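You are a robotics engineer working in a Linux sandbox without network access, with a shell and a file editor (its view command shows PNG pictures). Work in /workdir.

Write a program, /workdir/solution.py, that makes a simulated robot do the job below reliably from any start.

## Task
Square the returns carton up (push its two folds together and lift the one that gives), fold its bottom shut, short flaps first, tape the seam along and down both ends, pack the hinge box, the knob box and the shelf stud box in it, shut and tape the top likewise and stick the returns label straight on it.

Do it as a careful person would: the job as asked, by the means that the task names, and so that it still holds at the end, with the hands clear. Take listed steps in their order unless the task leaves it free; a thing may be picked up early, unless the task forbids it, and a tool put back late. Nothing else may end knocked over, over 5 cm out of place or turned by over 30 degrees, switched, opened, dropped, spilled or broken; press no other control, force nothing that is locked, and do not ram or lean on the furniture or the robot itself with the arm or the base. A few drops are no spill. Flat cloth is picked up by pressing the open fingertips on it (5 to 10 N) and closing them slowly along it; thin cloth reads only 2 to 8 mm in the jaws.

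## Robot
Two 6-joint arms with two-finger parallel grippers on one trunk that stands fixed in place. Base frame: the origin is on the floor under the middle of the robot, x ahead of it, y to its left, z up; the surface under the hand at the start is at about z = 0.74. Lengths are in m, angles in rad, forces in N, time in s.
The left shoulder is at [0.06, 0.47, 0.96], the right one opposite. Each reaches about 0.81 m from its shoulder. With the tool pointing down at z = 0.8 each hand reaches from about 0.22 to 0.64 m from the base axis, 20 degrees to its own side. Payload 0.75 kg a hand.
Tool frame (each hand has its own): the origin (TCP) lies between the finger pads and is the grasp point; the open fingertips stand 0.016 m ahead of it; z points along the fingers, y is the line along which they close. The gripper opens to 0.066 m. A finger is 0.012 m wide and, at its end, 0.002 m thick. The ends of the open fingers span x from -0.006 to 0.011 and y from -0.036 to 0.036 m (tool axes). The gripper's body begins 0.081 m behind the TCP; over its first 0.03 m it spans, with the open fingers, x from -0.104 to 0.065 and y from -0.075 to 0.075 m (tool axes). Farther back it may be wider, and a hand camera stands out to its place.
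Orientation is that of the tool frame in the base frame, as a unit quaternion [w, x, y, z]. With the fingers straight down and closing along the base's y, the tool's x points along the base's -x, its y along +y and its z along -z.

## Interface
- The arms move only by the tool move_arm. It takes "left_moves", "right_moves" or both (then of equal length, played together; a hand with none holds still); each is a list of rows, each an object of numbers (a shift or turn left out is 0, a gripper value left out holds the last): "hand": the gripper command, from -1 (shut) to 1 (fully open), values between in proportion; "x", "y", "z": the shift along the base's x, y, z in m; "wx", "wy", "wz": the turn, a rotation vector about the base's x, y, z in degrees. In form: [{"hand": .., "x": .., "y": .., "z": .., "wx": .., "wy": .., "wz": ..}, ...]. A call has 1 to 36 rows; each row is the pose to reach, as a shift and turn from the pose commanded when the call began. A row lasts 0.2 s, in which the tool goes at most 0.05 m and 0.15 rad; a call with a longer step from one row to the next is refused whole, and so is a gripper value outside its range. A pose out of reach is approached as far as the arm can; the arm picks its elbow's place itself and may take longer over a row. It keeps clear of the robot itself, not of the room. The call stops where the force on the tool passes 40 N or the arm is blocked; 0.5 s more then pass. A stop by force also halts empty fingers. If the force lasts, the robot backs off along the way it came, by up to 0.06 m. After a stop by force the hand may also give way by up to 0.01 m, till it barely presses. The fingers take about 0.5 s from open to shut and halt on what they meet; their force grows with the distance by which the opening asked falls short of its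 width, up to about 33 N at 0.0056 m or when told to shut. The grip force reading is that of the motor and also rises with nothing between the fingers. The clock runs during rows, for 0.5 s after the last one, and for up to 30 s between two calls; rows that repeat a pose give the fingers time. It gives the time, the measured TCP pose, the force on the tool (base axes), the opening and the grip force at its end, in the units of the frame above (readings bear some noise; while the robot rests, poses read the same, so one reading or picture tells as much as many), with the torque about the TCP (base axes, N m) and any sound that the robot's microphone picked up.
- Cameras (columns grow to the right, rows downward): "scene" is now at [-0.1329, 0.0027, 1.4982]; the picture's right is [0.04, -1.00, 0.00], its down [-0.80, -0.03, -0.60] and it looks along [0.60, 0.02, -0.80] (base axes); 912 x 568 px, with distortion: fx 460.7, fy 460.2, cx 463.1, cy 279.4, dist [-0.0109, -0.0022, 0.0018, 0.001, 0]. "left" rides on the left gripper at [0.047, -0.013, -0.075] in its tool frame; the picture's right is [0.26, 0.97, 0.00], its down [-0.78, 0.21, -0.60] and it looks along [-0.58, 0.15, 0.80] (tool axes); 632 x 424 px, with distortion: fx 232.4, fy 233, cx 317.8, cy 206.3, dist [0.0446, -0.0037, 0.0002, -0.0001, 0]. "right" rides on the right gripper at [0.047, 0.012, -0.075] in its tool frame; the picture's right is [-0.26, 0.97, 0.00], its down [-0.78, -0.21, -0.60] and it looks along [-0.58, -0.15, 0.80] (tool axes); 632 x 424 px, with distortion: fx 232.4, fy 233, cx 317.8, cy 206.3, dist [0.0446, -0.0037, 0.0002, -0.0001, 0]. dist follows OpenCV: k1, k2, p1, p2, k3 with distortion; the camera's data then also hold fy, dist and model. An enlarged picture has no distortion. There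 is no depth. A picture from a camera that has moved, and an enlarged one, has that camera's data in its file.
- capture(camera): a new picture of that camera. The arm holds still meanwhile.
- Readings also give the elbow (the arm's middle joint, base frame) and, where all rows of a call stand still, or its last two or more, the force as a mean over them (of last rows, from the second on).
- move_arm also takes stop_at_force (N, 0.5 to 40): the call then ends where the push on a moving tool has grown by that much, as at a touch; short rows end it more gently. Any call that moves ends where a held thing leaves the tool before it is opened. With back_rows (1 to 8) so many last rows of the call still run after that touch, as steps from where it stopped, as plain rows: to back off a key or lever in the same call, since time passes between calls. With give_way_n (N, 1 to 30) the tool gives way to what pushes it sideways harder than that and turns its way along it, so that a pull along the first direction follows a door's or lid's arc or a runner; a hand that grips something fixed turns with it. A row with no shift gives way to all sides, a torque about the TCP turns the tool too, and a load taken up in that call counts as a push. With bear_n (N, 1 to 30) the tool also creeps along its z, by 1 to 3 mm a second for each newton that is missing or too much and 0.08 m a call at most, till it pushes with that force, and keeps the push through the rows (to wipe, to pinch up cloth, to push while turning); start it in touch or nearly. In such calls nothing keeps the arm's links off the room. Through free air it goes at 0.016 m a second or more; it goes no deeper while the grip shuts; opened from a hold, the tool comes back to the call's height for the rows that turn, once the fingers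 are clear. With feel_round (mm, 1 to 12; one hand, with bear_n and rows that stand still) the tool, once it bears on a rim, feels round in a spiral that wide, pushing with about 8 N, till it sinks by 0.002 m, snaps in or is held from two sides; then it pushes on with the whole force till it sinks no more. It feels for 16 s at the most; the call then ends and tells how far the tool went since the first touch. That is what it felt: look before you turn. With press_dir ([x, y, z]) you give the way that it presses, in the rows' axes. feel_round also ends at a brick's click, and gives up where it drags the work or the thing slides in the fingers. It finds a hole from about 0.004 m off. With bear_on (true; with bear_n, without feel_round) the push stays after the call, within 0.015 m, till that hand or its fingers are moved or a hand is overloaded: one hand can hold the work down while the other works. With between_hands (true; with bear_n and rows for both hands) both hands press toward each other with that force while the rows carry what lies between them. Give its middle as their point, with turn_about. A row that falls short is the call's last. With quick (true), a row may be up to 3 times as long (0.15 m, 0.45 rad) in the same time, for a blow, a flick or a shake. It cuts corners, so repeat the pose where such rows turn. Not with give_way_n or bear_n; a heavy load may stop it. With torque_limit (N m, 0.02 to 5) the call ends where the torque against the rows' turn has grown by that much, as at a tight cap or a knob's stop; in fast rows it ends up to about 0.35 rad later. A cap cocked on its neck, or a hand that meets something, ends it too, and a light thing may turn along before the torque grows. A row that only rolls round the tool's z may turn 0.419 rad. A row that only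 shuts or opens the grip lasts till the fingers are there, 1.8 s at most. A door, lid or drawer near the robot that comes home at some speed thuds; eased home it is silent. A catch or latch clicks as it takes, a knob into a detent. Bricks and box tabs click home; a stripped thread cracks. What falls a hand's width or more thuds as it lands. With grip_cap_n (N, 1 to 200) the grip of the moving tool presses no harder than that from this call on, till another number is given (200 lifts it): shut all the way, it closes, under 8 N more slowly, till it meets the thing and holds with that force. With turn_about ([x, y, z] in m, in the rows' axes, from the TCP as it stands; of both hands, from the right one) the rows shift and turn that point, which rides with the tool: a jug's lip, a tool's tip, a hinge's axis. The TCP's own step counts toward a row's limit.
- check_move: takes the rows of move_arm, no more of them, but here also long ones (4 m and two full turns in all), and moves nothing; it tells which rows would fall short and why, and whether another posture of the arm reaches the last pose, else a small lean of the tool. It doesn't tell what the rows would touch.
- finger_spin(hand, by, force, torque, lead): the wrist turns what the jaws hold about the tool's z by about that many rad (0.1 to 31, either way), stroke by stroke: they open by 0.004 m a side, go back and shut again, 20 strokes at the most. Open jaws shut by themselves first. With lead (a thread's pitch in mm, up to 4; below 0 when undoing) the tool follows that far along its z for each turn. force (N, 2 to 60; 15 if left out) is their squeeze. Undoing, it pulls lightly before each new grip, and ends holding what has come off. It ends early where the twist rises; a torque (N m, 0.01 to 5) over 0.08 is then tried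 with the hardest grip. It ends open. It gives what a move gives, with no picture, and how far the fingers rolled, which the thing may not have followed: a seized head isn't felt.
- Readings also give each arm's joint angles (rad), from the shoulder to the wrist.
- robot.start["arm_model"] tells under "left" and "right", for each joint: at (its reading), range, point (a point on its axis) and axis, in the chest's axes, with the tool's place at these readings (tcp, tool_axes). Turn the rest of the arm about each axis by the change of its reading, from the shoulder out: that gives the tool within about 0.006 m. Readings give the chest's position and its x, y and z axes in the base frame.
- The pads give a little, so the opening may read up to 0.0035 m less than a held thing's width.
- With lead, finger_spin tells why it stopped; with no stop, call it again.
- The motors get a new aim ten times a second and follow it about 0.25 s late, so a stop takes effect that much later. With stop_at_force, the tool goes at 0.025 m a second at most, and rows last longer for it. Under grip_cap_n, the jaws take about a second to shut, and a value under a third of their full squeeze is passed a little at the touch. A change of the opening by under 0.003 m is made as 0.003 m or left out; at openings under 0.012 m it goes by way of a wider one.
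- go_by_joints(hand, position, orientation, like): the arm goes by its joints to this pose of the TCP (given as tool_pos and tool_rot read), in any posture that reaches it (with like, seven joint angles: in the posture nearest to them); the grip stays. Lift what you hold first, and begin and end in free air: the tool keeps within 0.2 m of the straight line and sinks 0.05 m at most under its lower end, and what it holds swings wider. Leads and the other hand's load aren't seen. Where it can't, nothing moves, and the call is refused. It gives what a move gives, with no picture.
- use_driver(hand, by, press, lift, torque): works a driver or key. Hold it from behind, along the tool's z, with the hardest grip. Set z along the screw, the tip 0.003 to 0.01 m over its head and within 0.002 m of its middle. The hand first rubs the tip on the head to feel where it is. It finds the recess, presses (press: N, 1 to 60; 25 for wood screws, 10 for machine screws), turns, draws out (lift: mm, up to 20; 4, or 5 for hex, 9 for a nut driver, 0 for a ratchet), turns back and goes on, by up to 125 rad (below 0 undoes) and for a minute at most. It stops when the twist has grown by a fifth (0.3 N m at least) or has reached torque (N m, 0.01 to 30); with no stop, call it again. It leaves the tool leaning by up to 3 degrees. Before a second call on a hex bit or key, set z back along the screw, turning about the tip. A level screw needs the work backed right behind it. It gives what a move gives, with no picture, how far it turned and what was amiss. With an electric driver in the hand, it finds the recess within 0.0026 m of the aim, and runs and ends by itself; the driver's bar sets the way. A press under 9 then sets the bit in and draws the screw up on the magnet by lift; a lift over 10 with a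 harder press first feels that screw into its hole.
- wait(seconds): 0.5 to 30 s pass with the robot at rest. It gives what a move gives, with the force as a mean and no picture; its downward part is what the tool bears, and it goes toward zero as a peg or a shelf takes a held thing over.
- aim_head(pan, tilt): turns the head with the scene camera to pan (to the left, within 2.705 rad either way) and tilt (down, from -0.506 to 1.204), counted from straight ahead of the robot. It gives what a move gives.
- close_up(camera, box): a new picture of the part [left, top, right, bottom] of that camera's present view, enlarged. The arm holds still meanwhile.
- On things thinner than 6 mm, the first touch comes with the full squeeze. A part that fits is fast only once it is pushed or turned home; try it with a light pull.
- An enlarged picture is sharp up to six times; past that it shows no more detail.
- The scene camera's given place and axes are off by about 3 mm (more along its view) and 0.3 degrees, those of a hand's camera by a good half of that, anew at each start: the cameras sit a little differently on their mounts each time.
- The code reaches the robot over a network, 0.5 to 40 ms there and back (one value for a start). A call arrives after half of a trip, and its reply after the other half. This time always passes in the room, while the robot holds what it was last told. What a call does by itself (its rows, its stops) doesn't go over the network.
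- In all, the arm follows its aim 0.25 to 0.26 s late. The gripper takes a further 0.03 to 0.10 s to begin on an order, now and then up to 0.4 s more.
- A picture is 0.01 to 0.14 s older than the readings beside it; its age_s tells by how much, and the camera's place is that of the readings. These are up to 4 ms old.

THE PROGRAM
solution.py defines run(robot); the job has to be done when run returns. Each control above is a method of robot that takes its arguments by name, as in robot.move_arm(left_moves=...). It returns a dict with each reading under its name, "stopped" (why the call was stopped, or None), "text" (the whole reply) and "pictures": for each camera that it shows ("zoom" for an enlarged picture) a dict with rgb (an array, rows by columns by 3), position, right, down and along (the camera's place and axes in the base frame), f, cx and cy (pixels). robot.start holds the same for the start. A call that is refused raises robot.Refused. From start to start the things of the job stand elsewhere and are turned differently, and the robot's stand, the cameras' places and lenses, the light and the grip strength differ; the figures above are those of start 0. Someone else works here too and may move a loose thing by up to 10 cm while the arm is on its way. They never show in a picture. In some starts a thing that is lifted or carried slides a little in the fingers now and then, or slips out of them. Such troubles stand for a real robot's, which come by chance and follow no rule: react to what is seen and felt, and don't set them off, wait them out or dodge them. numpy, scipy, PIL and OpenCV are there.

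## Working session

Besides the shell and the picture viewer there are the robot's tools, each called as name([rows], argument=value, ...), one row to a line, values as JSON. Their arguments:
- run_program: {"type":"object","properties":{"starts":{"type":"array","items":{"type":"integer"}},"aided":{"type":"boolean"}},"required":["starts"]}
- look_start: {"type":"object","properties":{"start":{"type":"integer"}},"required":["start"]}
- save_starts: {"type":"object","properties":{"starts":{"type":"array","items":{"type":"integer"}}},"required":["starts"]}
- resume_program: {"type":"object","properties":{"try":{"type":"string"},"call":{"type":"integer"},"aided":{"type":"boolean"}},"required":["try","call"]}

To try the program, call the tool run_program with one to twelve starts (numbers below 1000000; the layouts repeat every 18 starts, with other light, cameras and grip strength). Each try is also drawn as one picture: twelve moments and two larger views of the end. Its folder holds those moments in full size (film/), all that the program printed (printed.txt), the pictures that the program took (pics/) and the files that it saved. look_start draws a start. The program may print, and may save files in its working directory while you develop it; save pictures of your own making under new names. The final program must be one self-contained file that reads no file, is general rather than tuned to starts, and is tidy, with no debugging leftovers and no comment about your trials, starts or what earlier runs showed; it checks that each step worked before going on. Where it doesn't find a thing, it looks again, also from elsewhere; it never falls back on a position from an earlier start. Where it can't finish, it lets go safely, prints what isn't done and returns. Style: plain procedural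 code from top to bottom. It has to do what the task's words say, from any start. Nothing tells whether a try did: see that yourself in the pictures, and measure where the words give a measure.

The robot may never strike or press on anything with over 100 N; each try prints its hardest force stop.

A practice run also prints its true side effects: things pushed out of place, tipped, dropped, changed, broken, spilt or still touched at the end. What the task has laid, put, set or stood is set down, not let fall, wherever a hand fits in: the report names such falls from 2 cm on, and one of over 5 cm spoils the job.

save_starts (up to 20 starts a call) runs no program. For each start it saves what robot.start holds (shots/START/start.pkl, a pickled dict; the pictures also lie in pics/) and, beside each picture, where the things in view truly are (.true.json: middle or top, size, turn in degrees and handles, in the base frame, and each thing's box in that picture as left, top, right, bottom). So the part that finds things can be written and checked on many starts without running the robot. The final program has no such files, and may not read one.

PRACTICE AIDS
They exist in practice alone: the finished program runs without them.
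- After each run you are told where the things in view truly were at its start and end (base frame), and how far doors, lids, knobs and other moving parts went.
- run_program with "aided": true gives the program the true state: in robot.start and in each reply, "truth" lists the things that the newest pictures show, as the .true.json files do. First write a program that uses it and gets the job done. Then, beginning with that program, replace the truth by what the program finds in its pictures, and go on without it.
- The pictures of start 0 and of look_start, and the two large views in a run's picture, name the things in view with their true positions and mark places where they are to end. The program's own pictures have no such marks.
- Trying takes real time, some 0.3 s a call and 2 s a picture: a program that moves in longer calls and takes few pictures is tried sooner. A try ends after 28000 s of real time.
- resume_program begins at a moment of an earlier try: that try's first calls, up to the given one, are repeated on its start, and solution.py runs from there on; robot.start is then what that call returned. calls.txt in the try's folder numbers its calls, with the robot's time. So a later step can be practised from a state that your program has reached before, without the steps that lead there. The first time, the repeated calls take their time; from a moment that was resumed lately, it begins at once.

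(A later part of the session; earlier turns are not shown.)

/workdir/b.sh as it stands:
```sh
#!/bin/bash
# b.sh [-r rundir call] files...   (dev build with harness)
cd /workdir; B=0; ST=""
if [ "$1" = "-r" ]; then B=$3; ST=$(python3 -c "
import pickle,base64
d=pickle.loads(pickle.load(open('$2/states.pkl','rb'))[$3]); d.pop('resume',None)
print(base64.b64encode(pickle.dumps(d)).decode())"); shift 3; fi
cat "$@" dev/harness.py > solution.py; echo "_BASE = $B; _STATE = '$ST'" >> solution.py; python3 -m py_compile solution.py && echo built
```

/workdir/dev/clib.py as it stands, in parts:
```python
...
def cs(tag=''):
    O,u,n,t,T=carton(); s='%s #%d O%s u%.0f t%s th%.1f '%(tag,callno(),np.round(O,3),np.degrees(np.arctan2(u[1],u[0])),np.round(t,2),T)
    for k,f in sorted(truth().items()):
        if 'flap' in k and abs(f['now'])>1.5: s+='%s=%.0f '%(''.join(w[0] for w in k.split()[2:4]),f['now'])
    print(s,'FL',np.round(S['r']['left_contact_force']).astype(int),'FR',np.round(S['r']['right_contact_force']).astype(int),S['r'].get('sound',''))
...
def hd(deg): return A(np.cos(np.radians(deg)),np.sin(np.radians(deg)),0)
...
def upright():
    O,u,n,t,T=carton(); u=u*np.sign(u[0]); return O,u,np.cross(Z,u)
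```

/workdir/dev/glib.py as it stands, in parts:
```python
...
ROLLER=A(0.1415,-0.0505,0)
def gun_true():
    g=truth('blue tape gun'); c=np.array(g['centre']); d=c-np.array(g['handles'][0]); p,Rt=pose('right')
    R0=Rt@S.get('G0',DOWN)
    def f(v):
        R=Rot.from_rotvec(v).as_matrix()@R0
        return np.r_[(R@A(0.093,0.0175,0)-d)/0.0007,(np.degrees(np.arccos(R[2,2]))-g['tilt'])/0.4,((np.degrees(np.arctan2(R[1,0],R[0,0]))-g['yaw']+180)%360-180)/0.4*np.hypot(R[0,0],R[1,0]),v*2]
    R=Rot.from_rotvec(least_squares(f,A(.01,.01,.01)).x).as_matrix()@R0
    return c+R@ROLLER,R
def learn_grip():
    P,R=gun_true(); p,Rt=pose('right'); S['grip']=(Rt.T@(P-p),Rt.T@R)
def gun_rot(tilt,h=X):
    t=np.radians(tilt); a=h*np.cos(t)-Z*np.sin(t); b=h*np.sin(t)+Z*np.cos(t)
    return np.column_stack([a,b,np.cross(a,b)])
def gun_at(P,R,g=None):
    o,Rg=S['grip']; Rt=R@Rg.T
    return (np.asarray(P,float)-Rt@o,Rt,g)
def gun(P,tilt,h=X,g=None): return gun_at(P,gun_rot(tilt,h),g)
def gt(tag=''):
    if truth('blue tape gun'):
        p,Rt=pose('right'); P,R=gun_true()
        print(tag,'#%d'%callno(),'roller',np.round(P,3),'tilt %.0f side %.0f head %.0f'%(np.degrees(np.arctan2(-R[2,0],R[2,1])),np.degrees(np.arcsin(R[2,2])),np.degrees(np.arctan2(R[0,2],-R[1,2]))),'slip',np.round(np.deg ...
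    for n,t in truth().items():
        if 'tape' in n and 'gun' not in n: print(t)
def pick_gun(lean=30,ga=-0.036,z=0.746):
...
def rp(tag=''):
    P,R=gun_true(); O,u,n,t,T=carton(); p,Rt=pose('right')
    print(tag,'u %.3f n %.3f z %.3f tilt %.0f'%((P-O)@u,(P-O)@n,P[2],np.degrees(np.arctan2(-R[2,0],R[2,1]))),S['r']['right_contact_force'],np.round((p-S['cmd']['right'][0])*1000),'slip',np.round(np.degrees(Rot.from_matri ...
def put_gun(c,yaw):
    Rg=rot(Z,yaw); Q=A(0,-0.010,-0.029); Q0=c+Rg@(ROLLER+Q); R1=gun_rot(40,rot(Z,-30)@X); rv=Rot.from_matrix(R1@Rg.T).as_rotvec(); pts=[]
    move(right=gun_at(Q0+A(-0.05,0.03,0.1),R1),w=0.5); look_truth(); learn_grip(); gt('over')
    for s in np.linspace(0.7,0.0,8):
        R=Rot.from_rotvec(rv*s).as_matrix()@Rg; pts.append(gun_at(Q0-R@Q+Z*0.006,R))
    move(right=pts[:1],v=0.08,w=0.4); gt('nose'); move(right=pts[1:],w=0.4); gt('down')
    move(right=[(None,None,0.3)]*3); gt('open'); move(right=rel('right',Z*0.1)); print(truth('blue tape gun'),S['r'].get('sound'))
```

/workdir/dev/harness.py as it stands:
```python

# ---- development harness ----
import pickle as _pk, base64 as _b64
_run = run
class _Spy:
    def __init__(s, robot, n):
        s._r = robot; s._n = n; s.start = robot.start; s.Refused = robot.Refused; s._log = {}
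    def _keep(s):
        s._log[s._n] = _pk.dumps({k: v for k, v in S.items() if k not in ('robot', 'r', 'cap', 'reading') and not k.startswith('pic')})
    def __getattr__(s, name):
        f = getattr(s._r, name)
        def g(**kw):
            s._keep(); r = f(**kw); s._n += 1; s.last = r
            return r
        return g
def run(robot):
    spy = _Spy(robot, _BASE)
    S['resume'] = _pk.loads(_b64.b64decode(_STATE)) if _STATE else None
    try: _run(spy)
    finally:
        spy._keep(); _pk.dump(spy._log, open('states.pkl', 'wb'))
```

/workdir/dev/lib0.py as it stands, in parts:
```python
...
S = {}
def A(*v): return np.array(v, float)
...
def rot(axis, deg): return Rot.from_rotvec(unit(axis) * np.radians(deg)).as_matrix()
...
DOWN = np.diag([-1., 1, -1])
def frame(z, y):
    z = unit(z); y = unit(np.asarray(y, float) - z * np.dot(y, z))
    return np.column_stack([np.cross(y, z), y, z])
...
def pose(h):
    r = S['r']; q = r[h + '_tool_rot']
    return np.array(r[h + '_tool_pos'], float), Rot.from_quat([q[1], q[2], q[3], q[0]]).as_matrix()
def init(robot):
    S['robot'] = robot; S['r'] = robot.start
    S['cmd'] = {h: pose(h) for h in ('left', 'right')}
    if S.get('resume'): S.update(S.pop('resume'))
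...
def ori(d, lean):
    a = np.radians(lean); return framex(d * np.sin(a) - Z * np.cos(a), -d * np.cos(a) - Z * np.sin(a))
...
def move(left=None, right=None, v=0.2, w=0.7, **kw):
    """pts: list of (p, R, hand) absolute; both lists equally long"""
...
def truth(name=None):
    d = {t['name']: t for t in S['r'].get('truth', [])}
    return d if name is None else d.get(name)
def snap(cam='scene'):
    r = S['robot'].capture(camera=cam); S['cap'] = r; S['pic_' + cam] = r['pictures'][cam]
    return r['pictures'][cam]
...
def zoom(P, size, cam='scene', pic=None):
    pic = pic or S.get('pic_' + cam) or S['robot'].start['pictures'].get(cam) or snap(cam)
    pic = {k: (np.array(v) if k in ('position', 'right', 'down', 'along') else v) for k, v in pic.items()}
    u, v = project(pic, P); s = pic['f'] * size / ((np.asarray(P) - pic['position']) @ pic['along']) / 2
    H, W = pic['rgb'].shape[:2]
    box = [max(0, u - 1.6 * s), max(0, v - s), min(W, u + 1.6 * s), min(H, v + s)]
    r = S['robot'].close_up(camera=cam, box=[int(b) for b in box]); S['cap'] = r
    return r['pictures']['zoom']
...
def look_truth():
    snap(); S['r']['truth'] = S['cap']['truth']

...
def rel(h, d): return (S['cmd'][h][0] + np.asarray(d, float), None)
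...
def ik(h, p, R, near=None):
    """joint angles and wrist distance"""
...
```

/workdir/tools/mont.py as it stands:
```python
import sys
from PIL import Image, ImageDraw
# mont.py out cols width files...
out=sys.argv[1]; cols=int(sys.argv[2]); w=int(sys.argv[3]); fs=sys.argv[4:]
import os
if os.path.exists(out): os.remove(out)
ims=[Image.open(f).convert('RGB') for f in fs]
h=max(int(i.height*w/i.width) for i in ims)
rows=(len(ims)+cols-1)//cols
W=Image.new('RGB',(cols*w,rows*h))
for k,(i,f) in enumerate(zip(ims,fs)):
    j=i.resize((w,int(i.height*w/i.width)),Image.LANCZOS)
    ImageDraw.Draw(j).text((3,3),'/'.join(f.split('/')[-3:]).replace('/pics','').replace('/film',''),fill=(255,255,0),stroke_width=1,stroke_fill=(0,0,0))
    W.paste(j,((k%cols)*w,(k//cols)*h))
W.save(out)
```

View /workdir/m.png

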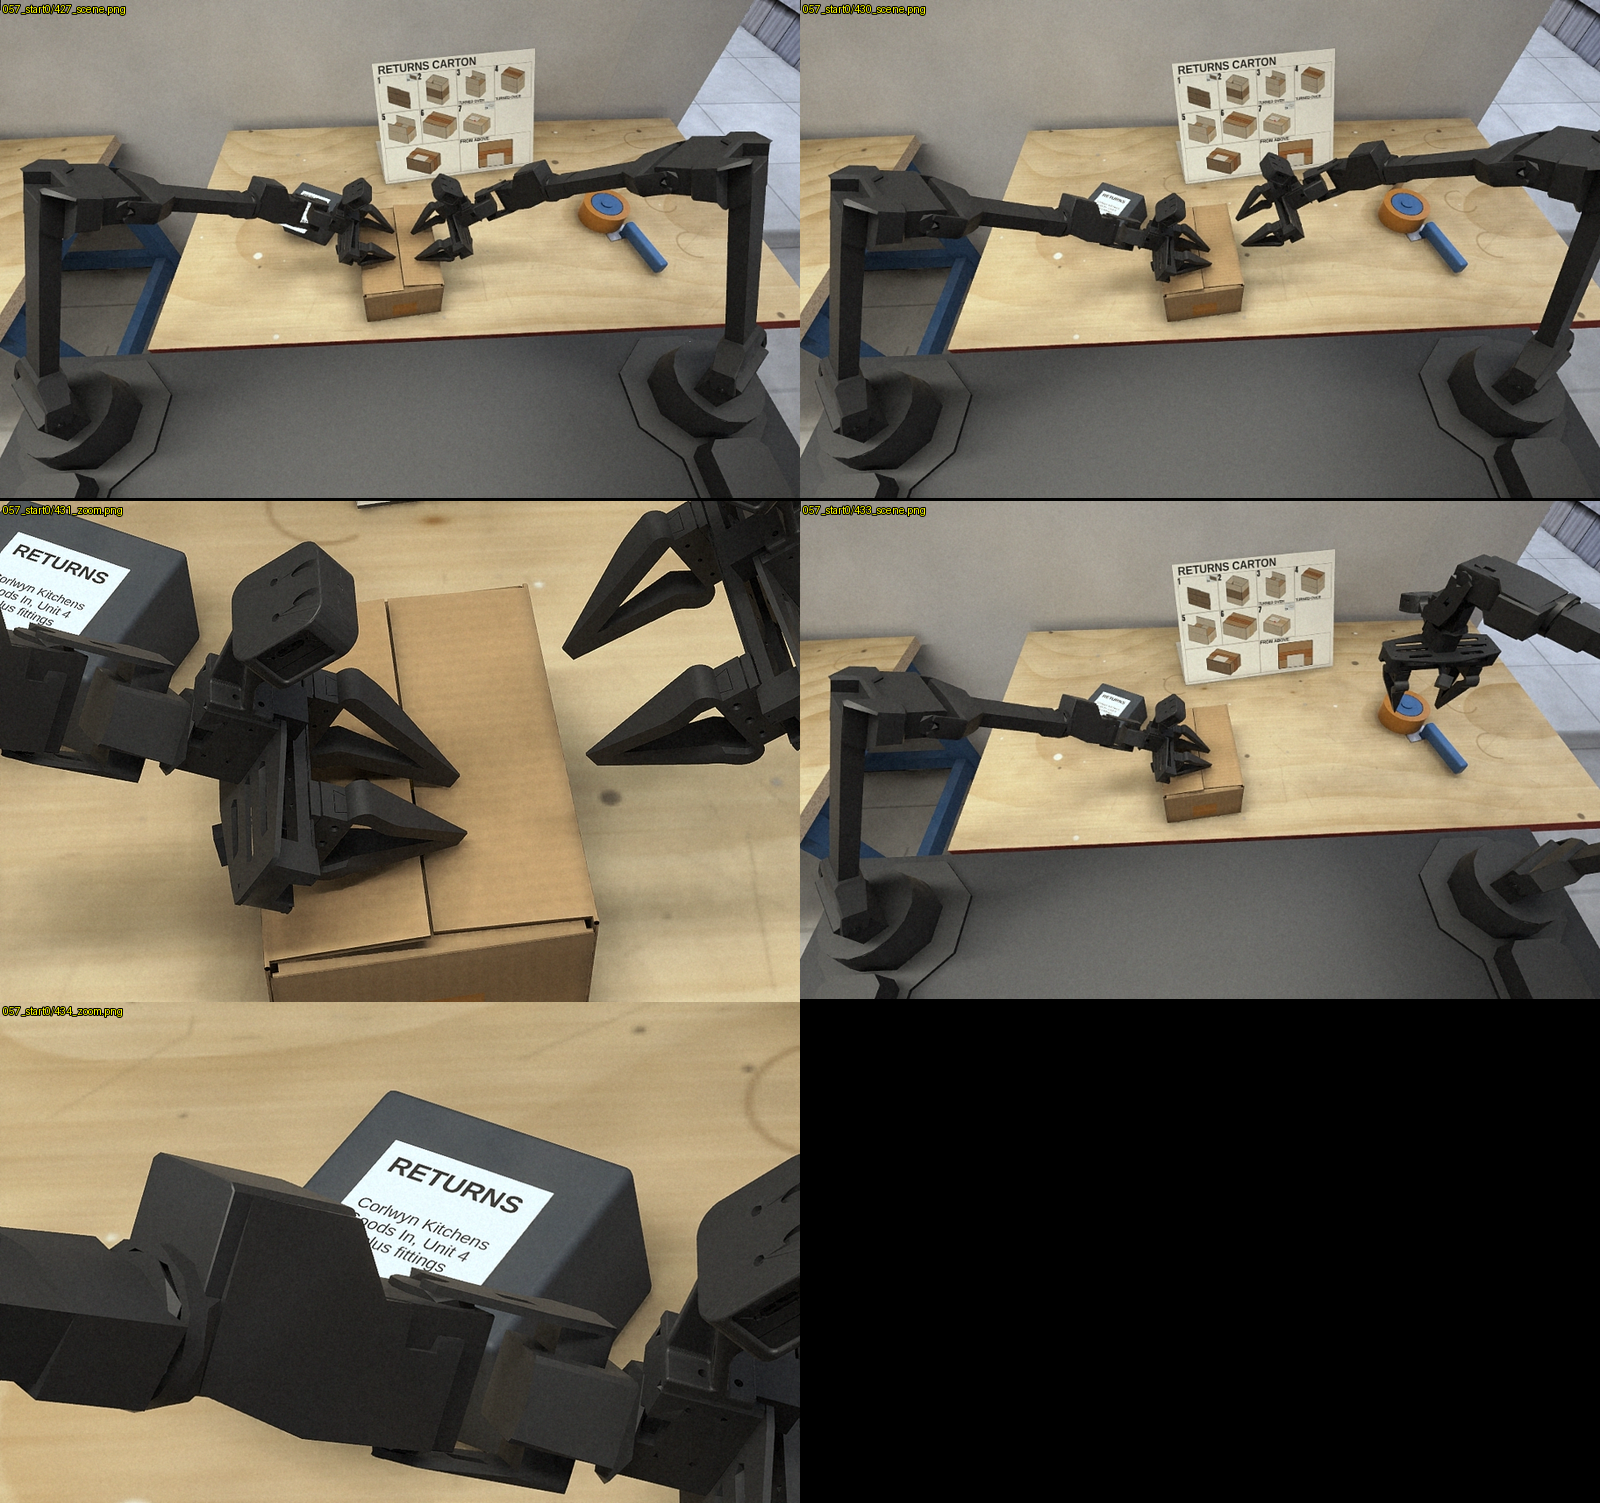

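```bash
cd /workdir && cat > dev/e38.py <<'E'
def centre(P,tilt,u,n=2):
    for i in range(n):
        look_truth(); learn_grip(); move(right=gun(P,tilt,u)); Q,R=gun_true()
        if np.linalg.norm(Q-P)<0.003: break
        c,Rc=S['cmd']['right']; move(right=(c+P-Q,None))
def run(robot):
    init(robot); S['r']=robot.aim_head(pan=-0.4,tilt=0.9)
    move(right=(A(0.33,-0.3,1.0),DOWN)); look_truth()
    pick_gun(0,-0.046)
    S['r']=robot.aim_head(pan=-0.1,tilt=0.9); look_truth()
    O,u,n=upright(); top=O[2]+0.055; C=A(O[0],O[1],top)
    move(right=[gun(A(0.5,-0.25,0.95),55,hd(-15)),gun(C+u*0.10+Z*0.05,58,u)]); centre(C+u*0.10+Z*0.03,58,u); rp('pre')
    move(right=rel('right',-Z*0.05),v=0.04); rp('press')
    move(right=rel('right',-u*0.07),v=0.04); rp('pull')
    move(left=rel('left',Z*0.025)); move(left=rel('left',n*0.066)); move(left=rel('left',-Z*0.045),v=0.05); cs()
    zoom(C,0.3,pic=snap())
    O,u,n=upright(); C=A(O[0],O[1],top); near=C-u*0.1135; h=u; off=n*0.0
    for s,tl in ((0.0,50),(-0.06,45),(-0.11,42),(-0.122,42)):
        move(right=gun(C+u*s+Z*0.000+off,tl,h),v=0.05); rp('top')
    for a,b,tl in ((0.016,0.0,40),(0.016,0.008,38),(0.004,0.012,38),(-0.008,0.016,38),(-0.014,0.03,38),(-0.014,0.045,38),(-0.014,0.055,38)):
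        move(right=gun(near-u*a-Z*b+off,tl,h),v=0.04); rp('down')
    move(right=[rel('right',-u*0.04),rel('right',-u*0.04+Z*0.1),gun(A(0.45,-0.3,0.95),50,u)])
    move(left=rel('left',Z*0.1+n*0.1))
    zoom(C,0.3,pic=snap())
    S['r']=robot.aim_head(pan=-0.4,tilt=0.9)
    move(right=gun(A(0.55,-0.25,0.92),70,hd(-10)))
    put_gun(A(0.502,-0.543,0.769),10)
    move(left=(A(0.25,0.4,1.05),DOWN,1)); S['r']=robot.aim_head(pan=0.1,tilt=0.9); zoom(A(0.53,0.2,0.81),0.2,pic=snap())
E
./b.sh -r runs/057_start0 362 dev/lib0.py dev/clib.py dev/glib.py dev/e38.py
```

```text
built
```

resume_program(try="runs/057_start0", call=362, aided=true)

```text
start 0: the program crashed; ended at 619 s after 44 calls; force stops 0; side effects: none; picture: runs/058_start0/film.png
truly, at the start (base frame, m): returns carton middle [0.375, -0.132, 0.742], turned -90.0 degrees; hinge box middle [0.338, 0.208, 0.759], turned -56.0 degrees; returns carton inside top [0.331, -0.133, 0.818], turned -90.0 degrees; knob box middle [0.325, 0.058, 0.759], turned 24.0 degrees; shelf stud box middle [0.531, 0.038, 0.754], turned 117.0 degrees; returns label middle [0.523, 0.204, 0.815], turned -117.0 degrees; returns carton left wall middle [0.375, -0.097, 0.748], turned to 2.0 degrees (shut 90.0, open 0.0); returns carton left bottom flap middle [0.29, -0.098, 0.748], turned to 0.0 degrees (shut 90.0, open 0.0); returns carton front bottom flap middle [0.287, -0.133, 0.742], turned to 0.0 degrees (shut 90.0, open 0.0); label feeder middle [0.546, 0.193, 0.777], turned -117.0 degrees; returns carton left top flap middle [0.46, -0.097, 0.748], turned to 0.0 degrees (shut 90.0, open 0.0); returns carton front top flap middle [0.464, -0.132, 0.742], turned to 0.0 degrees (shut 90.0, open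 0.0); returns carton back wall middle [0.376, -0.282, 0.751], turned to 178.0 degrees (shut 90.0, open 0.0); returns carton back bottom flap middle [0.288, -0.283, 0.751], turned to 0.0 degrees (shut 90.0, open 0.0); returns carton back top flap middle [0.465, -0.282, 0.751], turned to 0.0 degrees (shut 90.0, open 0.0)
truly, at the end (base frame, m): returns carton middle [0.397, -0.086, 0.792], turned -176.0 degrees; hinge box middle [0.355, 0.001, 0.766], turned 7.0 degrees; knob box middle [0.452, 0.012, 0.766], turned 5.0 degrees; shelf stud box middle [0.531, 0.038, 0.754], turned 116.0 degrees; returns label middle [0.523, 0.204, 0.815], turned -117.0 degrees; returns carton back top flap middle [0.382, 0.029, 0.843], turned to 90.3 degrees (shut 90.0, open 0.0); returns carton back wall middle [0.379, 0.067, 0.792], turned to 92.5 degrees (shut 90.0, open 0.0); returns carton right top flap middle [0.314, -0.013, 0.839], turned to 90.0 degrees (shut 90.0, open 0.0); returns carton left top flap middle [0.462, -0.005, 0.839], turned to 90.0 degrees (shut 90.0, open 0.0); returns carton front top flap middle [0.394, -0.048, 0.843], turned to 90.3 degrees (shut 90.0, open 0.0); returns carton right wall middle [0.276, -0.017, 0.792], turned to 87.5 degrees (shut 90.0, open 0.0); blue tape gun middle [0.628, -0.443, 0.768], turned -165.0 degrees; returns carton left wall middle [0.499, -0.001, 0.792], turned to 87.5 degrees (shut 90.0, open 0.0); label feeder middle [0.546, 0.193, 0.777], turned -117.0 degrees; returns carton front bottom flap middle [0.394, -0.048, 0.742], turned to 90.0 degrees (shut 90.0, open 0.0)
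truly, parts that move: returns carton left wall turns from 90 (shut) to 0 (open) degrees: 2 at the start, 2 to 87.5 on the way, 87.5 at the end; returns carton left bottom flap turns from 90 (shut) to 0 (open) degrees: 0 at the start, 0 to 89.7 on the way, 89.7 at the end; returns carton front bottom flap turns from 90 (shut) to 0 (open) degrees: 0 at the start, 0 to 90 on the way, 90 at the end; returns carton left top flap turns from 90 (shut) to 0 (open) degrees: 0 at the start, 0 to 90 on the way, 90 at the end; returns carton front top flap turns from 90 (shut) to 0 (open) degrees: 0 at the start, 0 to 90.3 on the way, 90.3 at the end; returns carton back wall turns from 90 (shut) to 0 (open) degrees: 178 at the start, 92.5 to 178 on the way, 92.5 at the end; returns carton back bottom flap turns from 90 (shut) to 0 (open) degrees: 0 at the start, 0 to 0 on the way, 0 at the end; returns carton back top flap turns from 90 (shut) to 0 (open) degrees: 0 at the start, 0 to 90.3 on the way, 90.3 at the end
 
top u -0.018 n 0.000 z 0.856 tilt 45 [3.3, 2.6, -0.6] [ 5.  1. -3.] slip [ 2.  3. -5.] 0.0226 [ 0.388 -0.01 ] 
top u 0.045 n 0.000 z 0.856 tilt 41 [2.7, 2.4, -2.3] [ 4.  2. -4.] slip [ 1.  4. -5.] 0.0226 [ 0.388 -0.01 ] 
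top u 0.098 n -0.001 z 0.857 tilt 39 [2.4, 3.9, -2.6] [ 3.  0. -4.] slip [ 1.  4. -3.] 0.0224 [ 0.388 -0.01 ] 
top u 0.111 n -0.001 z 0.856 tilt 40 [1.7, 2.7, -3.6] [ 3.  0. -3.] slip [ 1.  4. -3.] 0.0222 [ 0.388 -0.01 ] 
down u 0.127 n -0.000 z 0.848 tilt 41 [1.2, 2.2, -3.9] [ 2. -0. -5.] slip [-0.  4.  0.] 0.0218 [ 0.388 -0.01 ] 
down u 0.126 n 0.002 z 0.845 tilt 39 [0.1, 1.8, -2.1] [ 3. -0.  0.] slip [-1.  4.  0.] 0.0218 [ 0.388 -0.01 ] 
down u 0.127 n -0.000 z 0.835 tilt 40 [-2.3, -1.8, -2.9] [-8. -3. -5.] slip [-0.  4.  1.] 0.0218 [ 0.388 -0.01 ] 
down u 0.128 n 0.002 z 0.825 tilt 42 [-4.3, -2.8, -2.4] [-15.  -2.  -6.] slip [-1.  4.  3.] 0.022 [ 0.388 -0.01 ] 
down u 0.127 n 0.002 z 0.809 tilt 43 [-4.9, -2.4, -2.1] [-17.  -2.  -5.] slip [-1.  4.  3.] 0.022 [ 0.388 -0.01 ] 
down u 0.127 n 0.002 z 0.794 tilt 43 [-4.0, -1.6, -1.4] [-17.  -2.  -5.] slip [-1.  3.  3.] 0.022 [ 0.388 -0.01 ] 
down u 0.127 n 0.002 z 0.785 tilt 43 [-5.3, -2.0, -1.3] [-16.  -2.  -4.] slip [-1.  4.  3.] 0.022 [ 0.388 -0.01 ] 
STOPPED stopped in row 5 (right hand): the held thing left the tool; the commanded pose is now the measured one
over #406 roller [ 0.504 -0.528  0.772] tilt -34 side -84 head -131 slip [ -79.  -91. -120.] F [-0.8, 0.8, 1.4] 0.0 
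Traceback (most recent call last):
  File "solution.py", line 318, in run
    try: _run(spy)
         ~~~~^^^^^
  File "solution.py", line 298, in run
    put_gun(A(0.502,-0.543,0.769),10)
    ~~~~~~~^^^^^^^^^^^^^^^^^^^^^^^^^^
  File "solution.py", line 270, in put_gun
    move(right=pts[:1],v=0.08,w=0.4); gt('nose'); move(right=pts[1:],w=0.4); gt('down')
    ~~~~^^^^^^^^^^^^^^^^^^^^^^^^^^^^
  File "solution.py", line 51, in move
    if m < 0: raise RuntimeError('LIMIT %s row %d/%d p %s q %s m %.3f' % (h, i, N, np.round(rows[h][i][0], 3), np.round(q, 2), m))
              ^^^^^^^^^^^^^^^^^^^^^^^^^^^^^^^^^^^^^^^^^^^^^^^^^^^^^^^^^^^^^^^^^^^^^^^^^^^^^^^^^^^^^^^^^^^^^^^^^^^^^^^^^^^^^^^^^^^^
RuntimeError: LIMIT right row 37/38 p [ 0.727 -0.4    0.723] q [-0.03  1.84  0.    0.27  2.45  2.34  3.16] m -2.266
```

```bash
cd /workdir && head -14 runs/058_start0/printed.txt; tail -8 runs/058_start0/calls.txt | cut -c1-300
```

```text
at l [ 0.346 -0.019  0.859] e[2 0 8] F[-0.5, 0.7, 6.6] o0.0332 r [ 0.464 -0.564  0.764] e[-2  3  7] F[1.1, -0.9, 1.5] o0.0460 
grip #369 roller [ 0.647 -0.556  0.769] tilt -148 side 90 head -136 slip [-0.  1.  1.] F [1.8, 1.0, 2.1] 0.0218 
32.7
rolled #370 roller [ 0.64  -0.573  0.758] tilt 26 side 27 head -9 slip [2. 3. 0.] F [-2.7, 1.4, -2.8] 0.0218 
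up #371 roller [ 0.593 -0.525  0.824] tilt 43 side 3 head -26 slip [3. 2. 1.] F [2.3, -1.5, -6.7] 0.0218 
pre u -0.096 n -0.006 z 0.865 tilt 61 [-2.2, -1.6, -5.5] [  2.  -1. -21.] slip [3. 2. 1.] 0.0218 [ 0.388 -0.01 ] 
press u -0.108 n 0.002 z 0.856 tilt 56 [0.0, 0.7, 6.7] [ 2.  0. 15.] slip [ 3.  2. -0.] 0.0218 [ 0.388 -0.01 ] 
pull u -0.065 n -0.002 z 0.856 tilt 52 [6.0, 1.8, 5.3] [17. -6.  8.] slip [ 2.  3. -5.] 0.0226 [ 0.388 -0.01 ] 
 #385 O[ 0.388 -0.01   0.792] u-176 t[-0. -0.  1.] th87.5 bt=90 fb=90 ft=90 lt=90 rt=90  FL [-1  2 16] FR [4 2 4] 
top u -0.018 n 0.000 z 0.856 tilt 45 [3.3, 2.6, -0.6] [ 5.  1. -3.] slip [ 2.  3. -5.] 0.0226 [ 0.388 -0.01 ] 
top u 0.045 n 0.000 z 0.856 tilt 41 [2.7, 2.4, -2.3] [ 4.  2. -4.] slip [ 1.  4. -5.] 0.0226 [ 0.388 -0.01 ] 
top u 0.098 n -0.001 z 0.857 tilt 39 [2.4, 3.9, -2.6] [ 3.  0. -4.] slip [ 1.  4. -3.] 0.0224 [ 0.388 -0.01 ] 
top u 0.111 n -0.001 z 0.856 tilt 40 [1.7, 2.7, -3.6] [ 3.  0. -3.] slip [ 1.  4. -3.] 0.0222 [ 0.388 -0.01 ] 
down u 0.127 n -0.000 z 0.848 tilt 41 [1.2, 2.2, -3.9] [ 2. -0. -5.] slip [-0.  4.  0.] 0.0218 [ 0.388 -0.01 ] 
399 612.0 s move_arm
400 613.4 s move_arm
401 613.4 s capture
402 613.5 s close_up
403 614.7 s aim_head
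404 616.9 s move_arm
405 618.8 s move_arm
406 618.8 s capture
```

View /workdir/runs/058_start0/film.png

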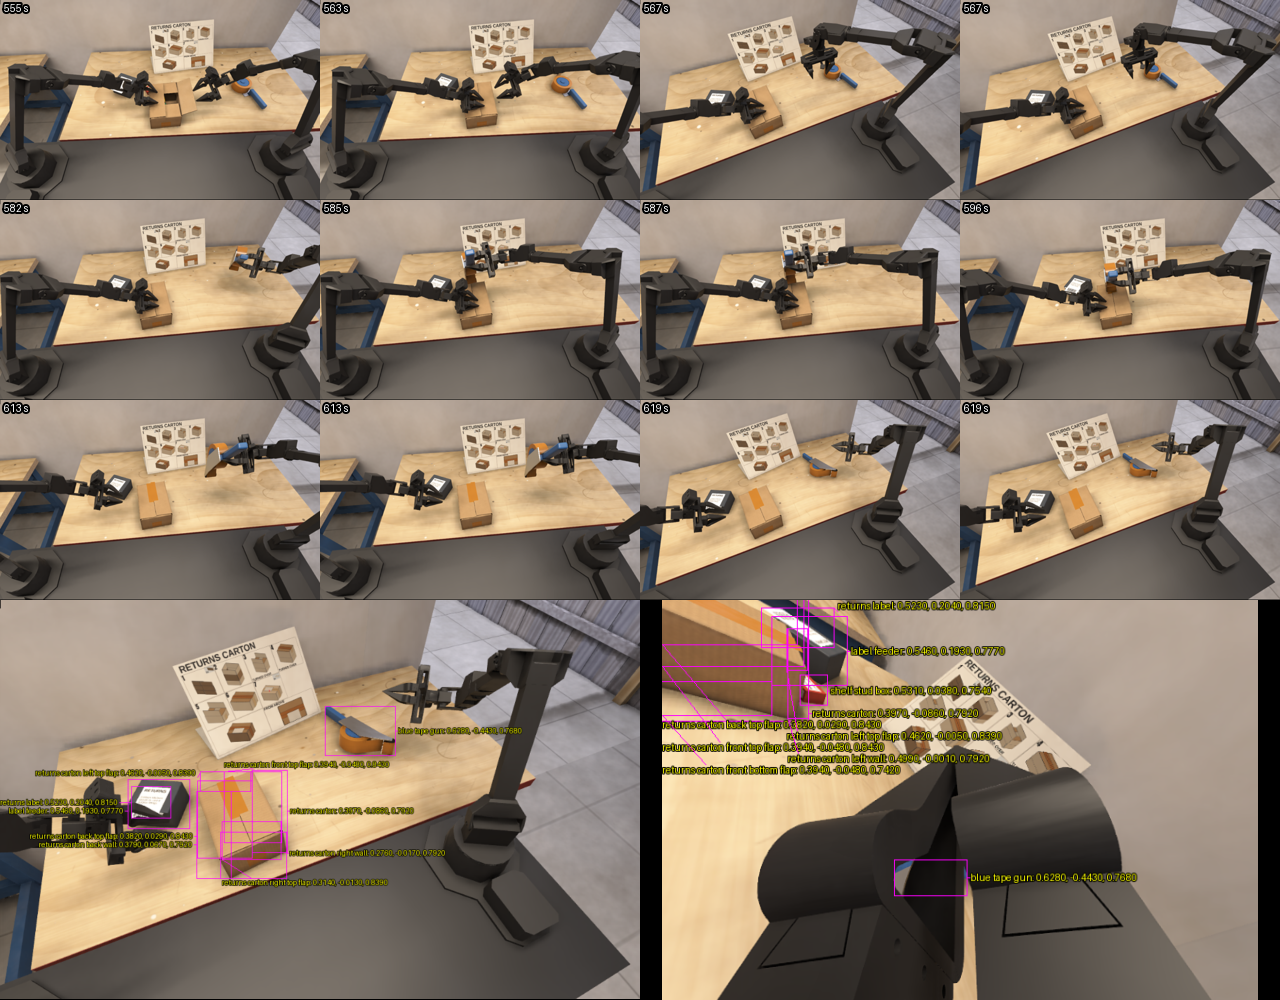

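```bash
cd /workdir && tail -5 runs/040_start0/printed.txt | cut -c1-250; grep -n "left the tool" runs/*/printed.txt | cut -c1-200; cat > dev/e39.py <<'E'
def run(robot):
    init(robot); look_truth(); gt('start'); zoom(pose('right')[0]+X*0.05,0.25)
    c=A(0.502,-0.543,0.769); Rg=rot(Z,10); Q=A(0,-0.010,-0.029); Q0=c+Rg@(ROLLER+Q); R1=gun_rot(40,rot(Z,-30)@X)
    p0,R0=S['cmd']['right']; p1,Rb,_=gun_at(Q0+A(-0.05,0.03,0.1),R1); rv=Rot.from_matrix(Rb@R0.T).as_rotvec()
    for k in np.linspace(0.125,1,8):
        r=move(right=(p0+(p1-p0)*k,Rot.from_rotvec(rv*k).as_matrix()@R0),w=0.5); gt('%.2f t=%.1f'%(k,r['t']))
        if r['stopped']: print(r['text']); return
E
./b.sh -r runs/058_start0 404 dev/lib0.py dev/clib.py dev/glib.py dev/e39.py
```

```text
        ~~~~~~~~^^
  File "solution.py", line 227, in gun_true
    g=truth('blue tape gun'); c=np.array(g['centre']); d=c-np.array(g['handles'][0]); p,Rt=pose('right')
                                         ~^^^^^^^^^^
TypeError: 'NoneType' object is not subscriptable
runs/040_start0/printed.txt:1:STOPPED stopped in row 4 (right hand): the held thing left the tool; the commanded pose is now the measured one
runs/058_start0/printed.txt:21:STOPPED stopped in row 5 (right hand): the held thing left the tool; the commanded pose is now the measured one
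built
```

resume_program(try="runs/058_start0", call=404, aided=true)

```text
start 0: the program ran to its end; ended at 623 s after 10 calls; force stops 0; side effects: none; picture: runs/059_start0/film.png
truly, at the start (base frame, m): returns carton middle [0.375, -0.132, 0.742], turned -90.0 degrees; hinge box middle [0.338, 0.208, 0.759], turned -56.0 degrees; returns carton inside top [0.331, -0.133, 0.818], turned -90.0 degrees; knob box middle [0.325, 0.058, 0.759], turned 24.0 degrees; shelf stud box middle [0.531, 0.038, 0.754], turned 117.0 degrees; returns label middle [0.523, 0.204, 0.815], turned -117.0 degrees; returns carton left wall middle [0.375, -0.097, 0.748], turned to 2.0 degrees (shut 90.0, open 0.0); returns carton left bottom flap middle [0.29, -0.098, 0.748], turned to 0.0 degrees (shut 90.0, open 0.0); returns carton front bottom flap middle [0.287, -0.133, 0.742], turned to 0.0 degrees (shut 90.0, open 0.0); label feeder middle [0.546, 0.193, 0.777], turned -117.0 degrees; returns carton left top flap middle [0.46, -0.097, 0.748], turned to 0.0 degrees (shut 90.0, open 0.0); returns carton front top flap middle [0.464, -0.132, 0.742], turned to 0.0 degrees (shut 90.0, open 0.0); returns carton back wall middle [0.376, -0.282, 0.751], turned to 178.0 degrees (shut 90.0, open 0.0); returns carton back bottom flap middle [0.288, -0.283, 0.751], turned to 0.0 degrees (shut 90.0, open 0.0); returns carton back top flap middle [0.465, -0.282, 0.751], turned to 0.0 degrees (shut 90.0, open 0.0)
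truly, at the end (base frame, m): returns carton middle [0.353, 0.001, 0.792], turned 162.0 degrees; hinge box middle [0.347, 0.095, 0.766], turned -15.0 degrees; knob box middle [0.442, 0.07, 0.766], turned -18.0 degrees; shelf stud box middle [0.531, 0.038, 0.754], turned 116.0 degrees; returns label middle [0.523, 0.204, 0.815], turned -117.0 degrees; returns carton back top flap middle [0.387, 0.125, 0.872], turned to 40.7 degrees (shut 90.0, open 0.0); returns carton right top flap middle [0.305, 0.099, 0.84], turned to 88.5 degrees (shut 90.0, open 0.0); returns carton front top flap middle [0.362, 0.026, 0.87], turned to 44.4 degrees (shut 90.0, open 0.0); returns carton back wall middle [0.395, 0.149, 0.792], turned to 92.5 degrees (shut 90.0, open 0.0); returns carton right wall middle [0.268, 0.11, 0.792], turned to 87.5 degrees (shut 90.0, open 0.0); returns carton left top flap middle [0.444, 0.051, 0.84], turned to 88.5 degrees (shut 90.0, open 0.0); returns carton back bottom flap middle [0.383, 0.113, 0.742], turned to 90.0 degrees (shut 90.0, open 0.0); returns carton left wall middle [0.481, 0.04, 0.792], turned to 87.5 degrees (shut 90.0, open 0.0); returns carton left bottom flap middle [0.444, 0.051, 0.745], turned to 89.7 degrees (shut 90.0, open 0.0); label feeder middle [0.546, 0.193, 0.777], turned -117.0 degrees
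truly, parts that move: returns carton left wall turns from 90 (shut) to 0 (open) degrees: 2 at the start, 2 to 87.5 on the way, 87.5 at the end; returns carton left bottom flap turns from 90 (shut) to 0 (open) degrees: 0 at the start, 0 to 89.7 on the way, 89.7 at the end; returns carton front bottom flap turns from 90 (shut) to 0 (open) degrees: 0 at the start, 0 to 90 on the way, 90 at the end; returns carton left top flap turns from 90 (shut) to 0 (open) degrees: 0 at the start, 0 to 89.7 on the way, 88.5 at the end; returns carton front top flap turns from 90 (shut) to 0 (open) degrees: 0 at the start, 0 to 89.8 on the way, 44.4 at the end; returns carton back wall turns from 90 (shut) to 0 (open) degrees: 178 at the start, 92.5 to 178 on the way, 92.5 at the end; returns carton back bottom flap turns from 90 (shut) to 0 (open) degrees: 0 at the start, 0 to 90 on the way, 90 at the end; returns carton back top flap turns from 90 (shut) to 0 (open) degrees: 0 at the start, 0 to 89.4 on the way, 40.7 at the end
start #405 roller [ 0.698 -0.069  0.769] tilt 167 side 90 head -93 slip [-101.  -55.  125.] F [-4.5, 1.7, -0.8] 0.0 
0.12 t=617.3 #407 roller [ 0.698 -0.069  0.769] tilt 164 side 90 head -95 slip [-99. -62. 125.] F [0.5, -0.6, 1.2] 0.0
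```

```bash
cd /workdir && cat runs/059_start0/printed.txt | cut -c1-200; sed -n '360,410p' runs/059_start0/calls.txt | tr '\n' ';'; echo; sed -n '360,410p' runs/058_start0/calls.txt | tr '\n' ';'
```

```text
start #405 roller [ 0.698 -0.069  0.769] tilt 167 side 90 head -93 slip [-101.  -55.  125.] F [-4.5, 1.7, -0.8] 0.0 
0.12 t=617.3 #407 roller [ 0.698 -0.069  0.769] tilt 164 side 90 head -95 slip [-99. -62. 125.] F [0.5, -0.6, 1.2] 0.0 
360 561.9 s move_arm;361 562.8 s move_arm;362 562.8 s capture;363 564.1 s aim_head;364 567.3 s move_arm;365 567.3 s capture;366 569.6 s move_arm;367 570.4 s move_arm;368 571.9 s move_arm;369 573.4 s move_arm;370 578.2 s move_arm;371 580.3 s move_arm;372 581.6 s aim_head;373 581.6 s capture;374 584.7 s move_arm;375 584.7 s capture;376 585.5 s move_arm;377 586.2 s move_arm;378 586.2 s capture;379 587.1 s move_arm;380 587.8 s move_arm;381 589.8 s move_arm;382 592.1 s move_arm;383 592.9 s move_arm;384 593.8 s move_arm;385 595.3 s move_arm;386 595.4 s capture;387 595.4 s close_up;388 597.3 s move_arm;389 599.4 s move_arm;390 601.1 s move_arm;391 602.1 s move_arm;392 603.0 s move_arm;393 604.0 s move_arm;394 605.0 s move_arm;395 605.9 s move_arm;396 607.0 s move_arm;397 607.9 s move_arm;398 608.8 s move_arm;399 612.2 s move_arm;400 613.5 s move_arm;401 613.5 s capture;402 613.6 s close_up;403 614.9 s aim_head;404 616.4 s move_arm;405 616.4 s capture;406 616.5 s close_up;407 617.3 s move_arm;408 618.0 s move_arm;409 618.7 s move_arm;410 619.5 s move_arm;
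360 561.9 s move_arm;361 562.8 s move_arm;362 562.8 s capture;363 564.1 s aim_head;364 567.3 s move_arm;365 567.3 s capture;366 569.6 s move_arm;367 570.4 s move_arm;368 571.9 s move_arm;369 573.4 s move_arm;370 578.2 s move_arm;371 580.3 s move_arm;372 581.6 s aim_head;373 581.6 s capture;374 585.0 s move_arm;375 585.0 s capture;376 585.8 s move_arm;377 586.5 s move_arm;378 586.5 s capture;379 587.3 s move_arm;380 588.0 s move_arm;381 589.9 s move_arm;382 592.3 s move_arm;383 593.0 s move_arm;384 594.0 s move_arm;385 595.5 s move_arm;386 595.5 s capture;387 595.6 s close_up;388 597.3 s move_arm;389 599.5 s move_arm;390 601.2 s move_arm;391 602.1 s move_arm;392 603.1 s move_arm;393 604.0 s move_arm;394 605.0 s move_arm;395 605.9 s move_arm;396 606.8 s move_arm;397 607.8 s move_arm;398 608.7 s move_arm;399 612.0 s move_arm;400 613.4 s move_arm;401 613.4 s capture;402 613.5 s close_up;403 614.7 s aim_head;404 616.9 s move_arm;405 618.8 s move_arm;406 618.8 s capture;
```

View /workdir/runs/059_start0/film.png

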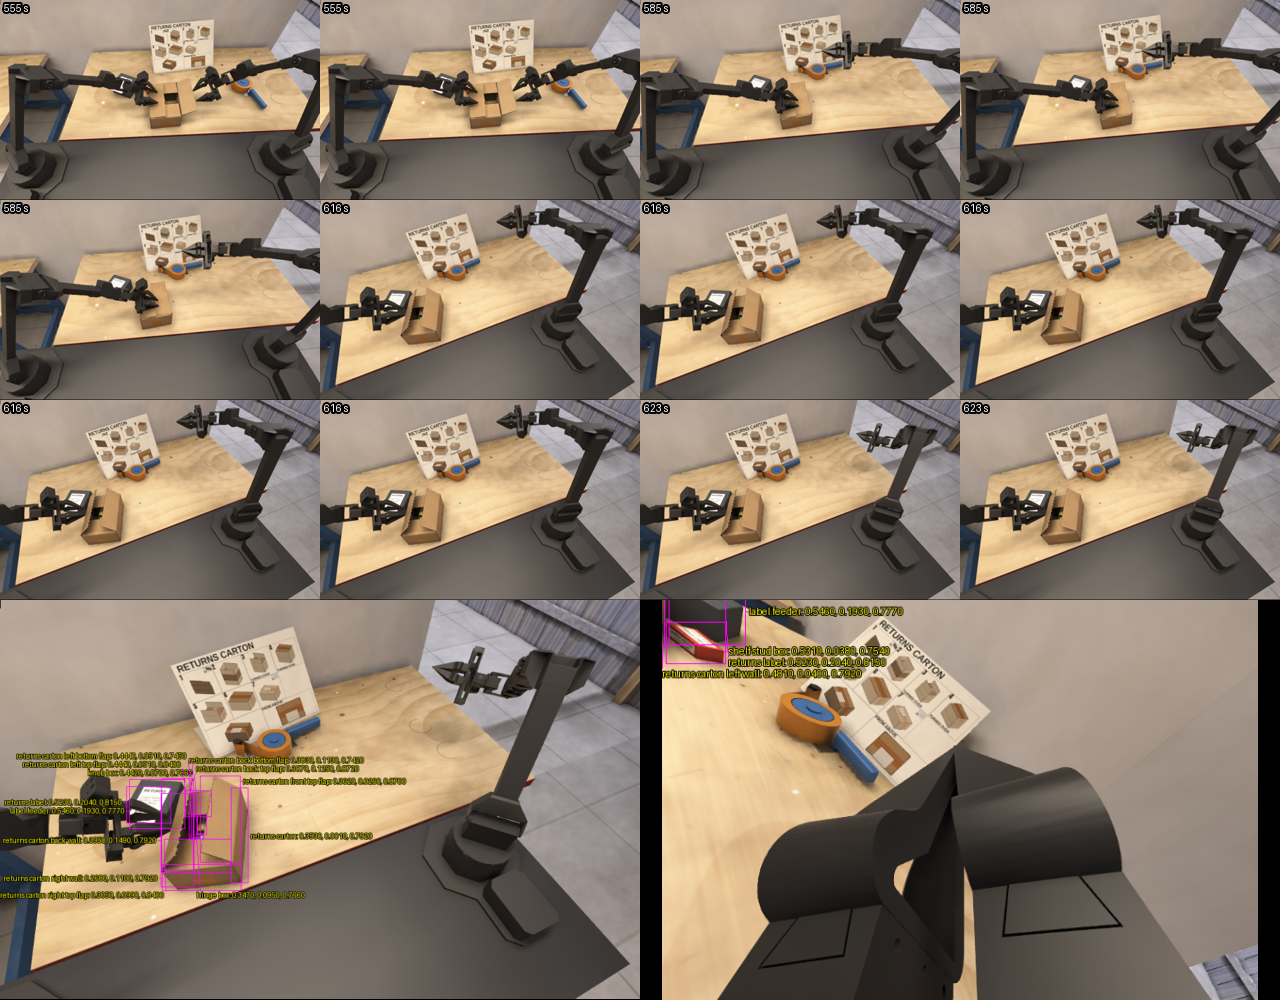

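```bash
cd /workdir
ls runs/*/pics/*zoom.png | head -20; ls *.png
```

```text
runs/002_start0/pics/003_zoom.png
runs/002_start0/pics/004_zoom.png
runs/002_start0/pics/005_zoom.png
runs/002_start0/pics/006_zoom.png
runs/002_start0/pics/007_zoom.png
runs/002_start0/pics/008_zoom.png
runs/002_start0/pics/009_zoom.png
runs/002_start0/pics/010_zoom.png
runs/002_start0/pics/011_zoom.png
runs/002_start0/pics/012_zoom.png
runs/003_start0/pics/004_zoom.png
runs/003_start0/pics/008_zoom.png
runs/003_start0/pics/011_zoom.png
runs/003_start0/pics/014_zoom.png
runs/003_start0/pics/018_zoom.png
runs/003_start0/pics/021_zoom.png
runs/004_start0/pics/004_zoom.png
runs/004_start0/pics/008_zoom.png
runs/004_start0/pics/011_zoom.png
runs/004_start0/pics/014_zoom.png
m.png
m2.png
```

```bash
cd /workdir && python3 tools/mont.py m.png 3 520 runs/002_start0/pics/00[3-8]_zoom.png
```

```text
(no output)
```

View /workdir/m.png

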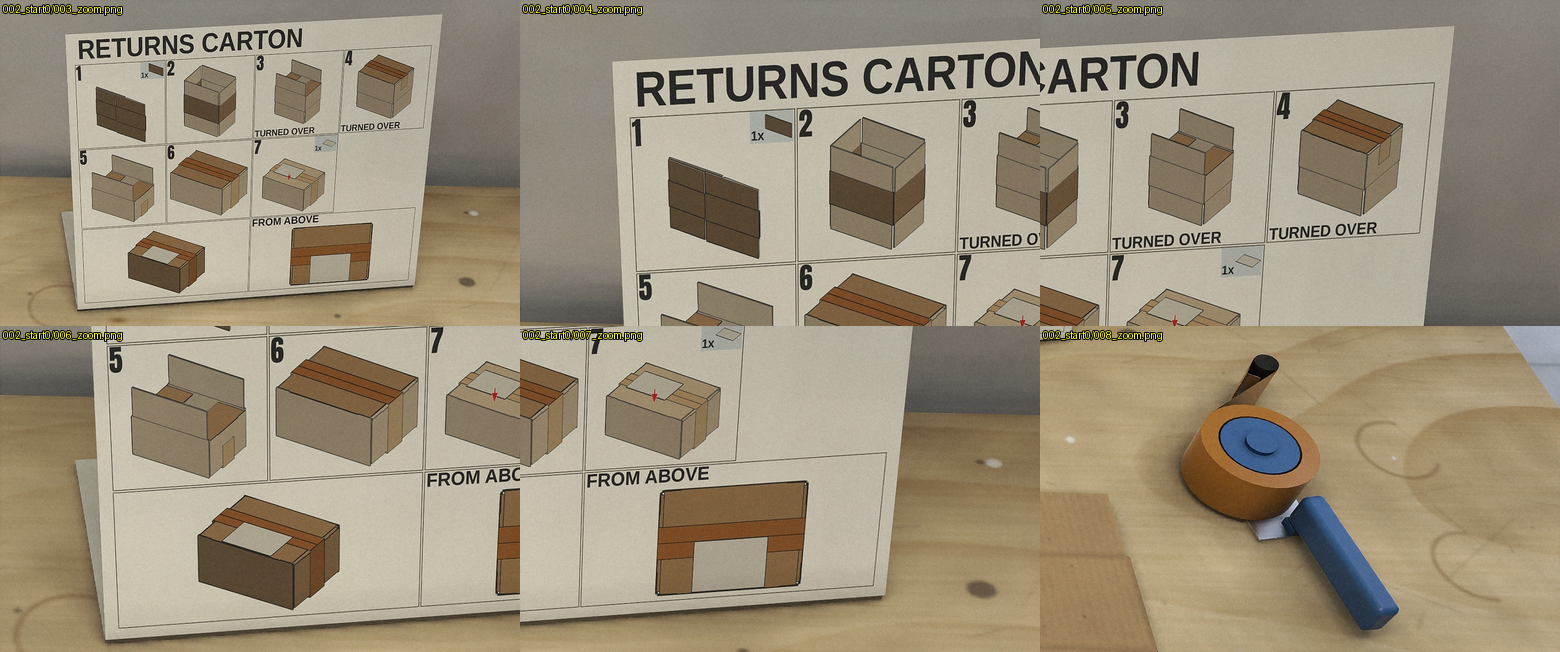

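```bash
cd /workdir && sed -i 's/move(right=gun(C+u\*s+Z\*0.000+off,tl,h),v=0.05)/move(right=gun(C+u*s-Z*(0.012 if s>-0.115 else 0.004)+off,tl,h),v=0.05)/' dev/e38.py && python3 - <<'E'
s=open('/workdir/dev/e38.py').read()
s=s.replace("rp('top')","pass").replace("rp('down')","pass")
s+='''    b=truth('returns label'); d=hd(b['yaw']+90); E=A(*b['centre'])-d*0.057
    for sg in (1,-1):
        R=pinch_rot(d,30,sg); print(sg,ik('left',E,R,A(*S['r']['left_joint angles'])),ik('left',C-u*0.05+n*0.03,pinch_rot(u,25,sg),A(*S['r']['left_joint angles'])))
def pinch_rot(d,p,sg):
    p=np.radians(p); return frame(d*np.cos(p)-Z*np.sin(p),sg*(d*np.sin(p)+Z*np.cos(p)))
'''
s=s.replace("    b=truth('returns label')","    look_truth(); b=truth('returns label')")
open('/workdir/dev/e38.py','w').write(s)
E
./b.sh -r runs/057_start0 362 dev/lib0.py dev/clib.py dev/glib.py dev/e38.py
```

```text
built
```

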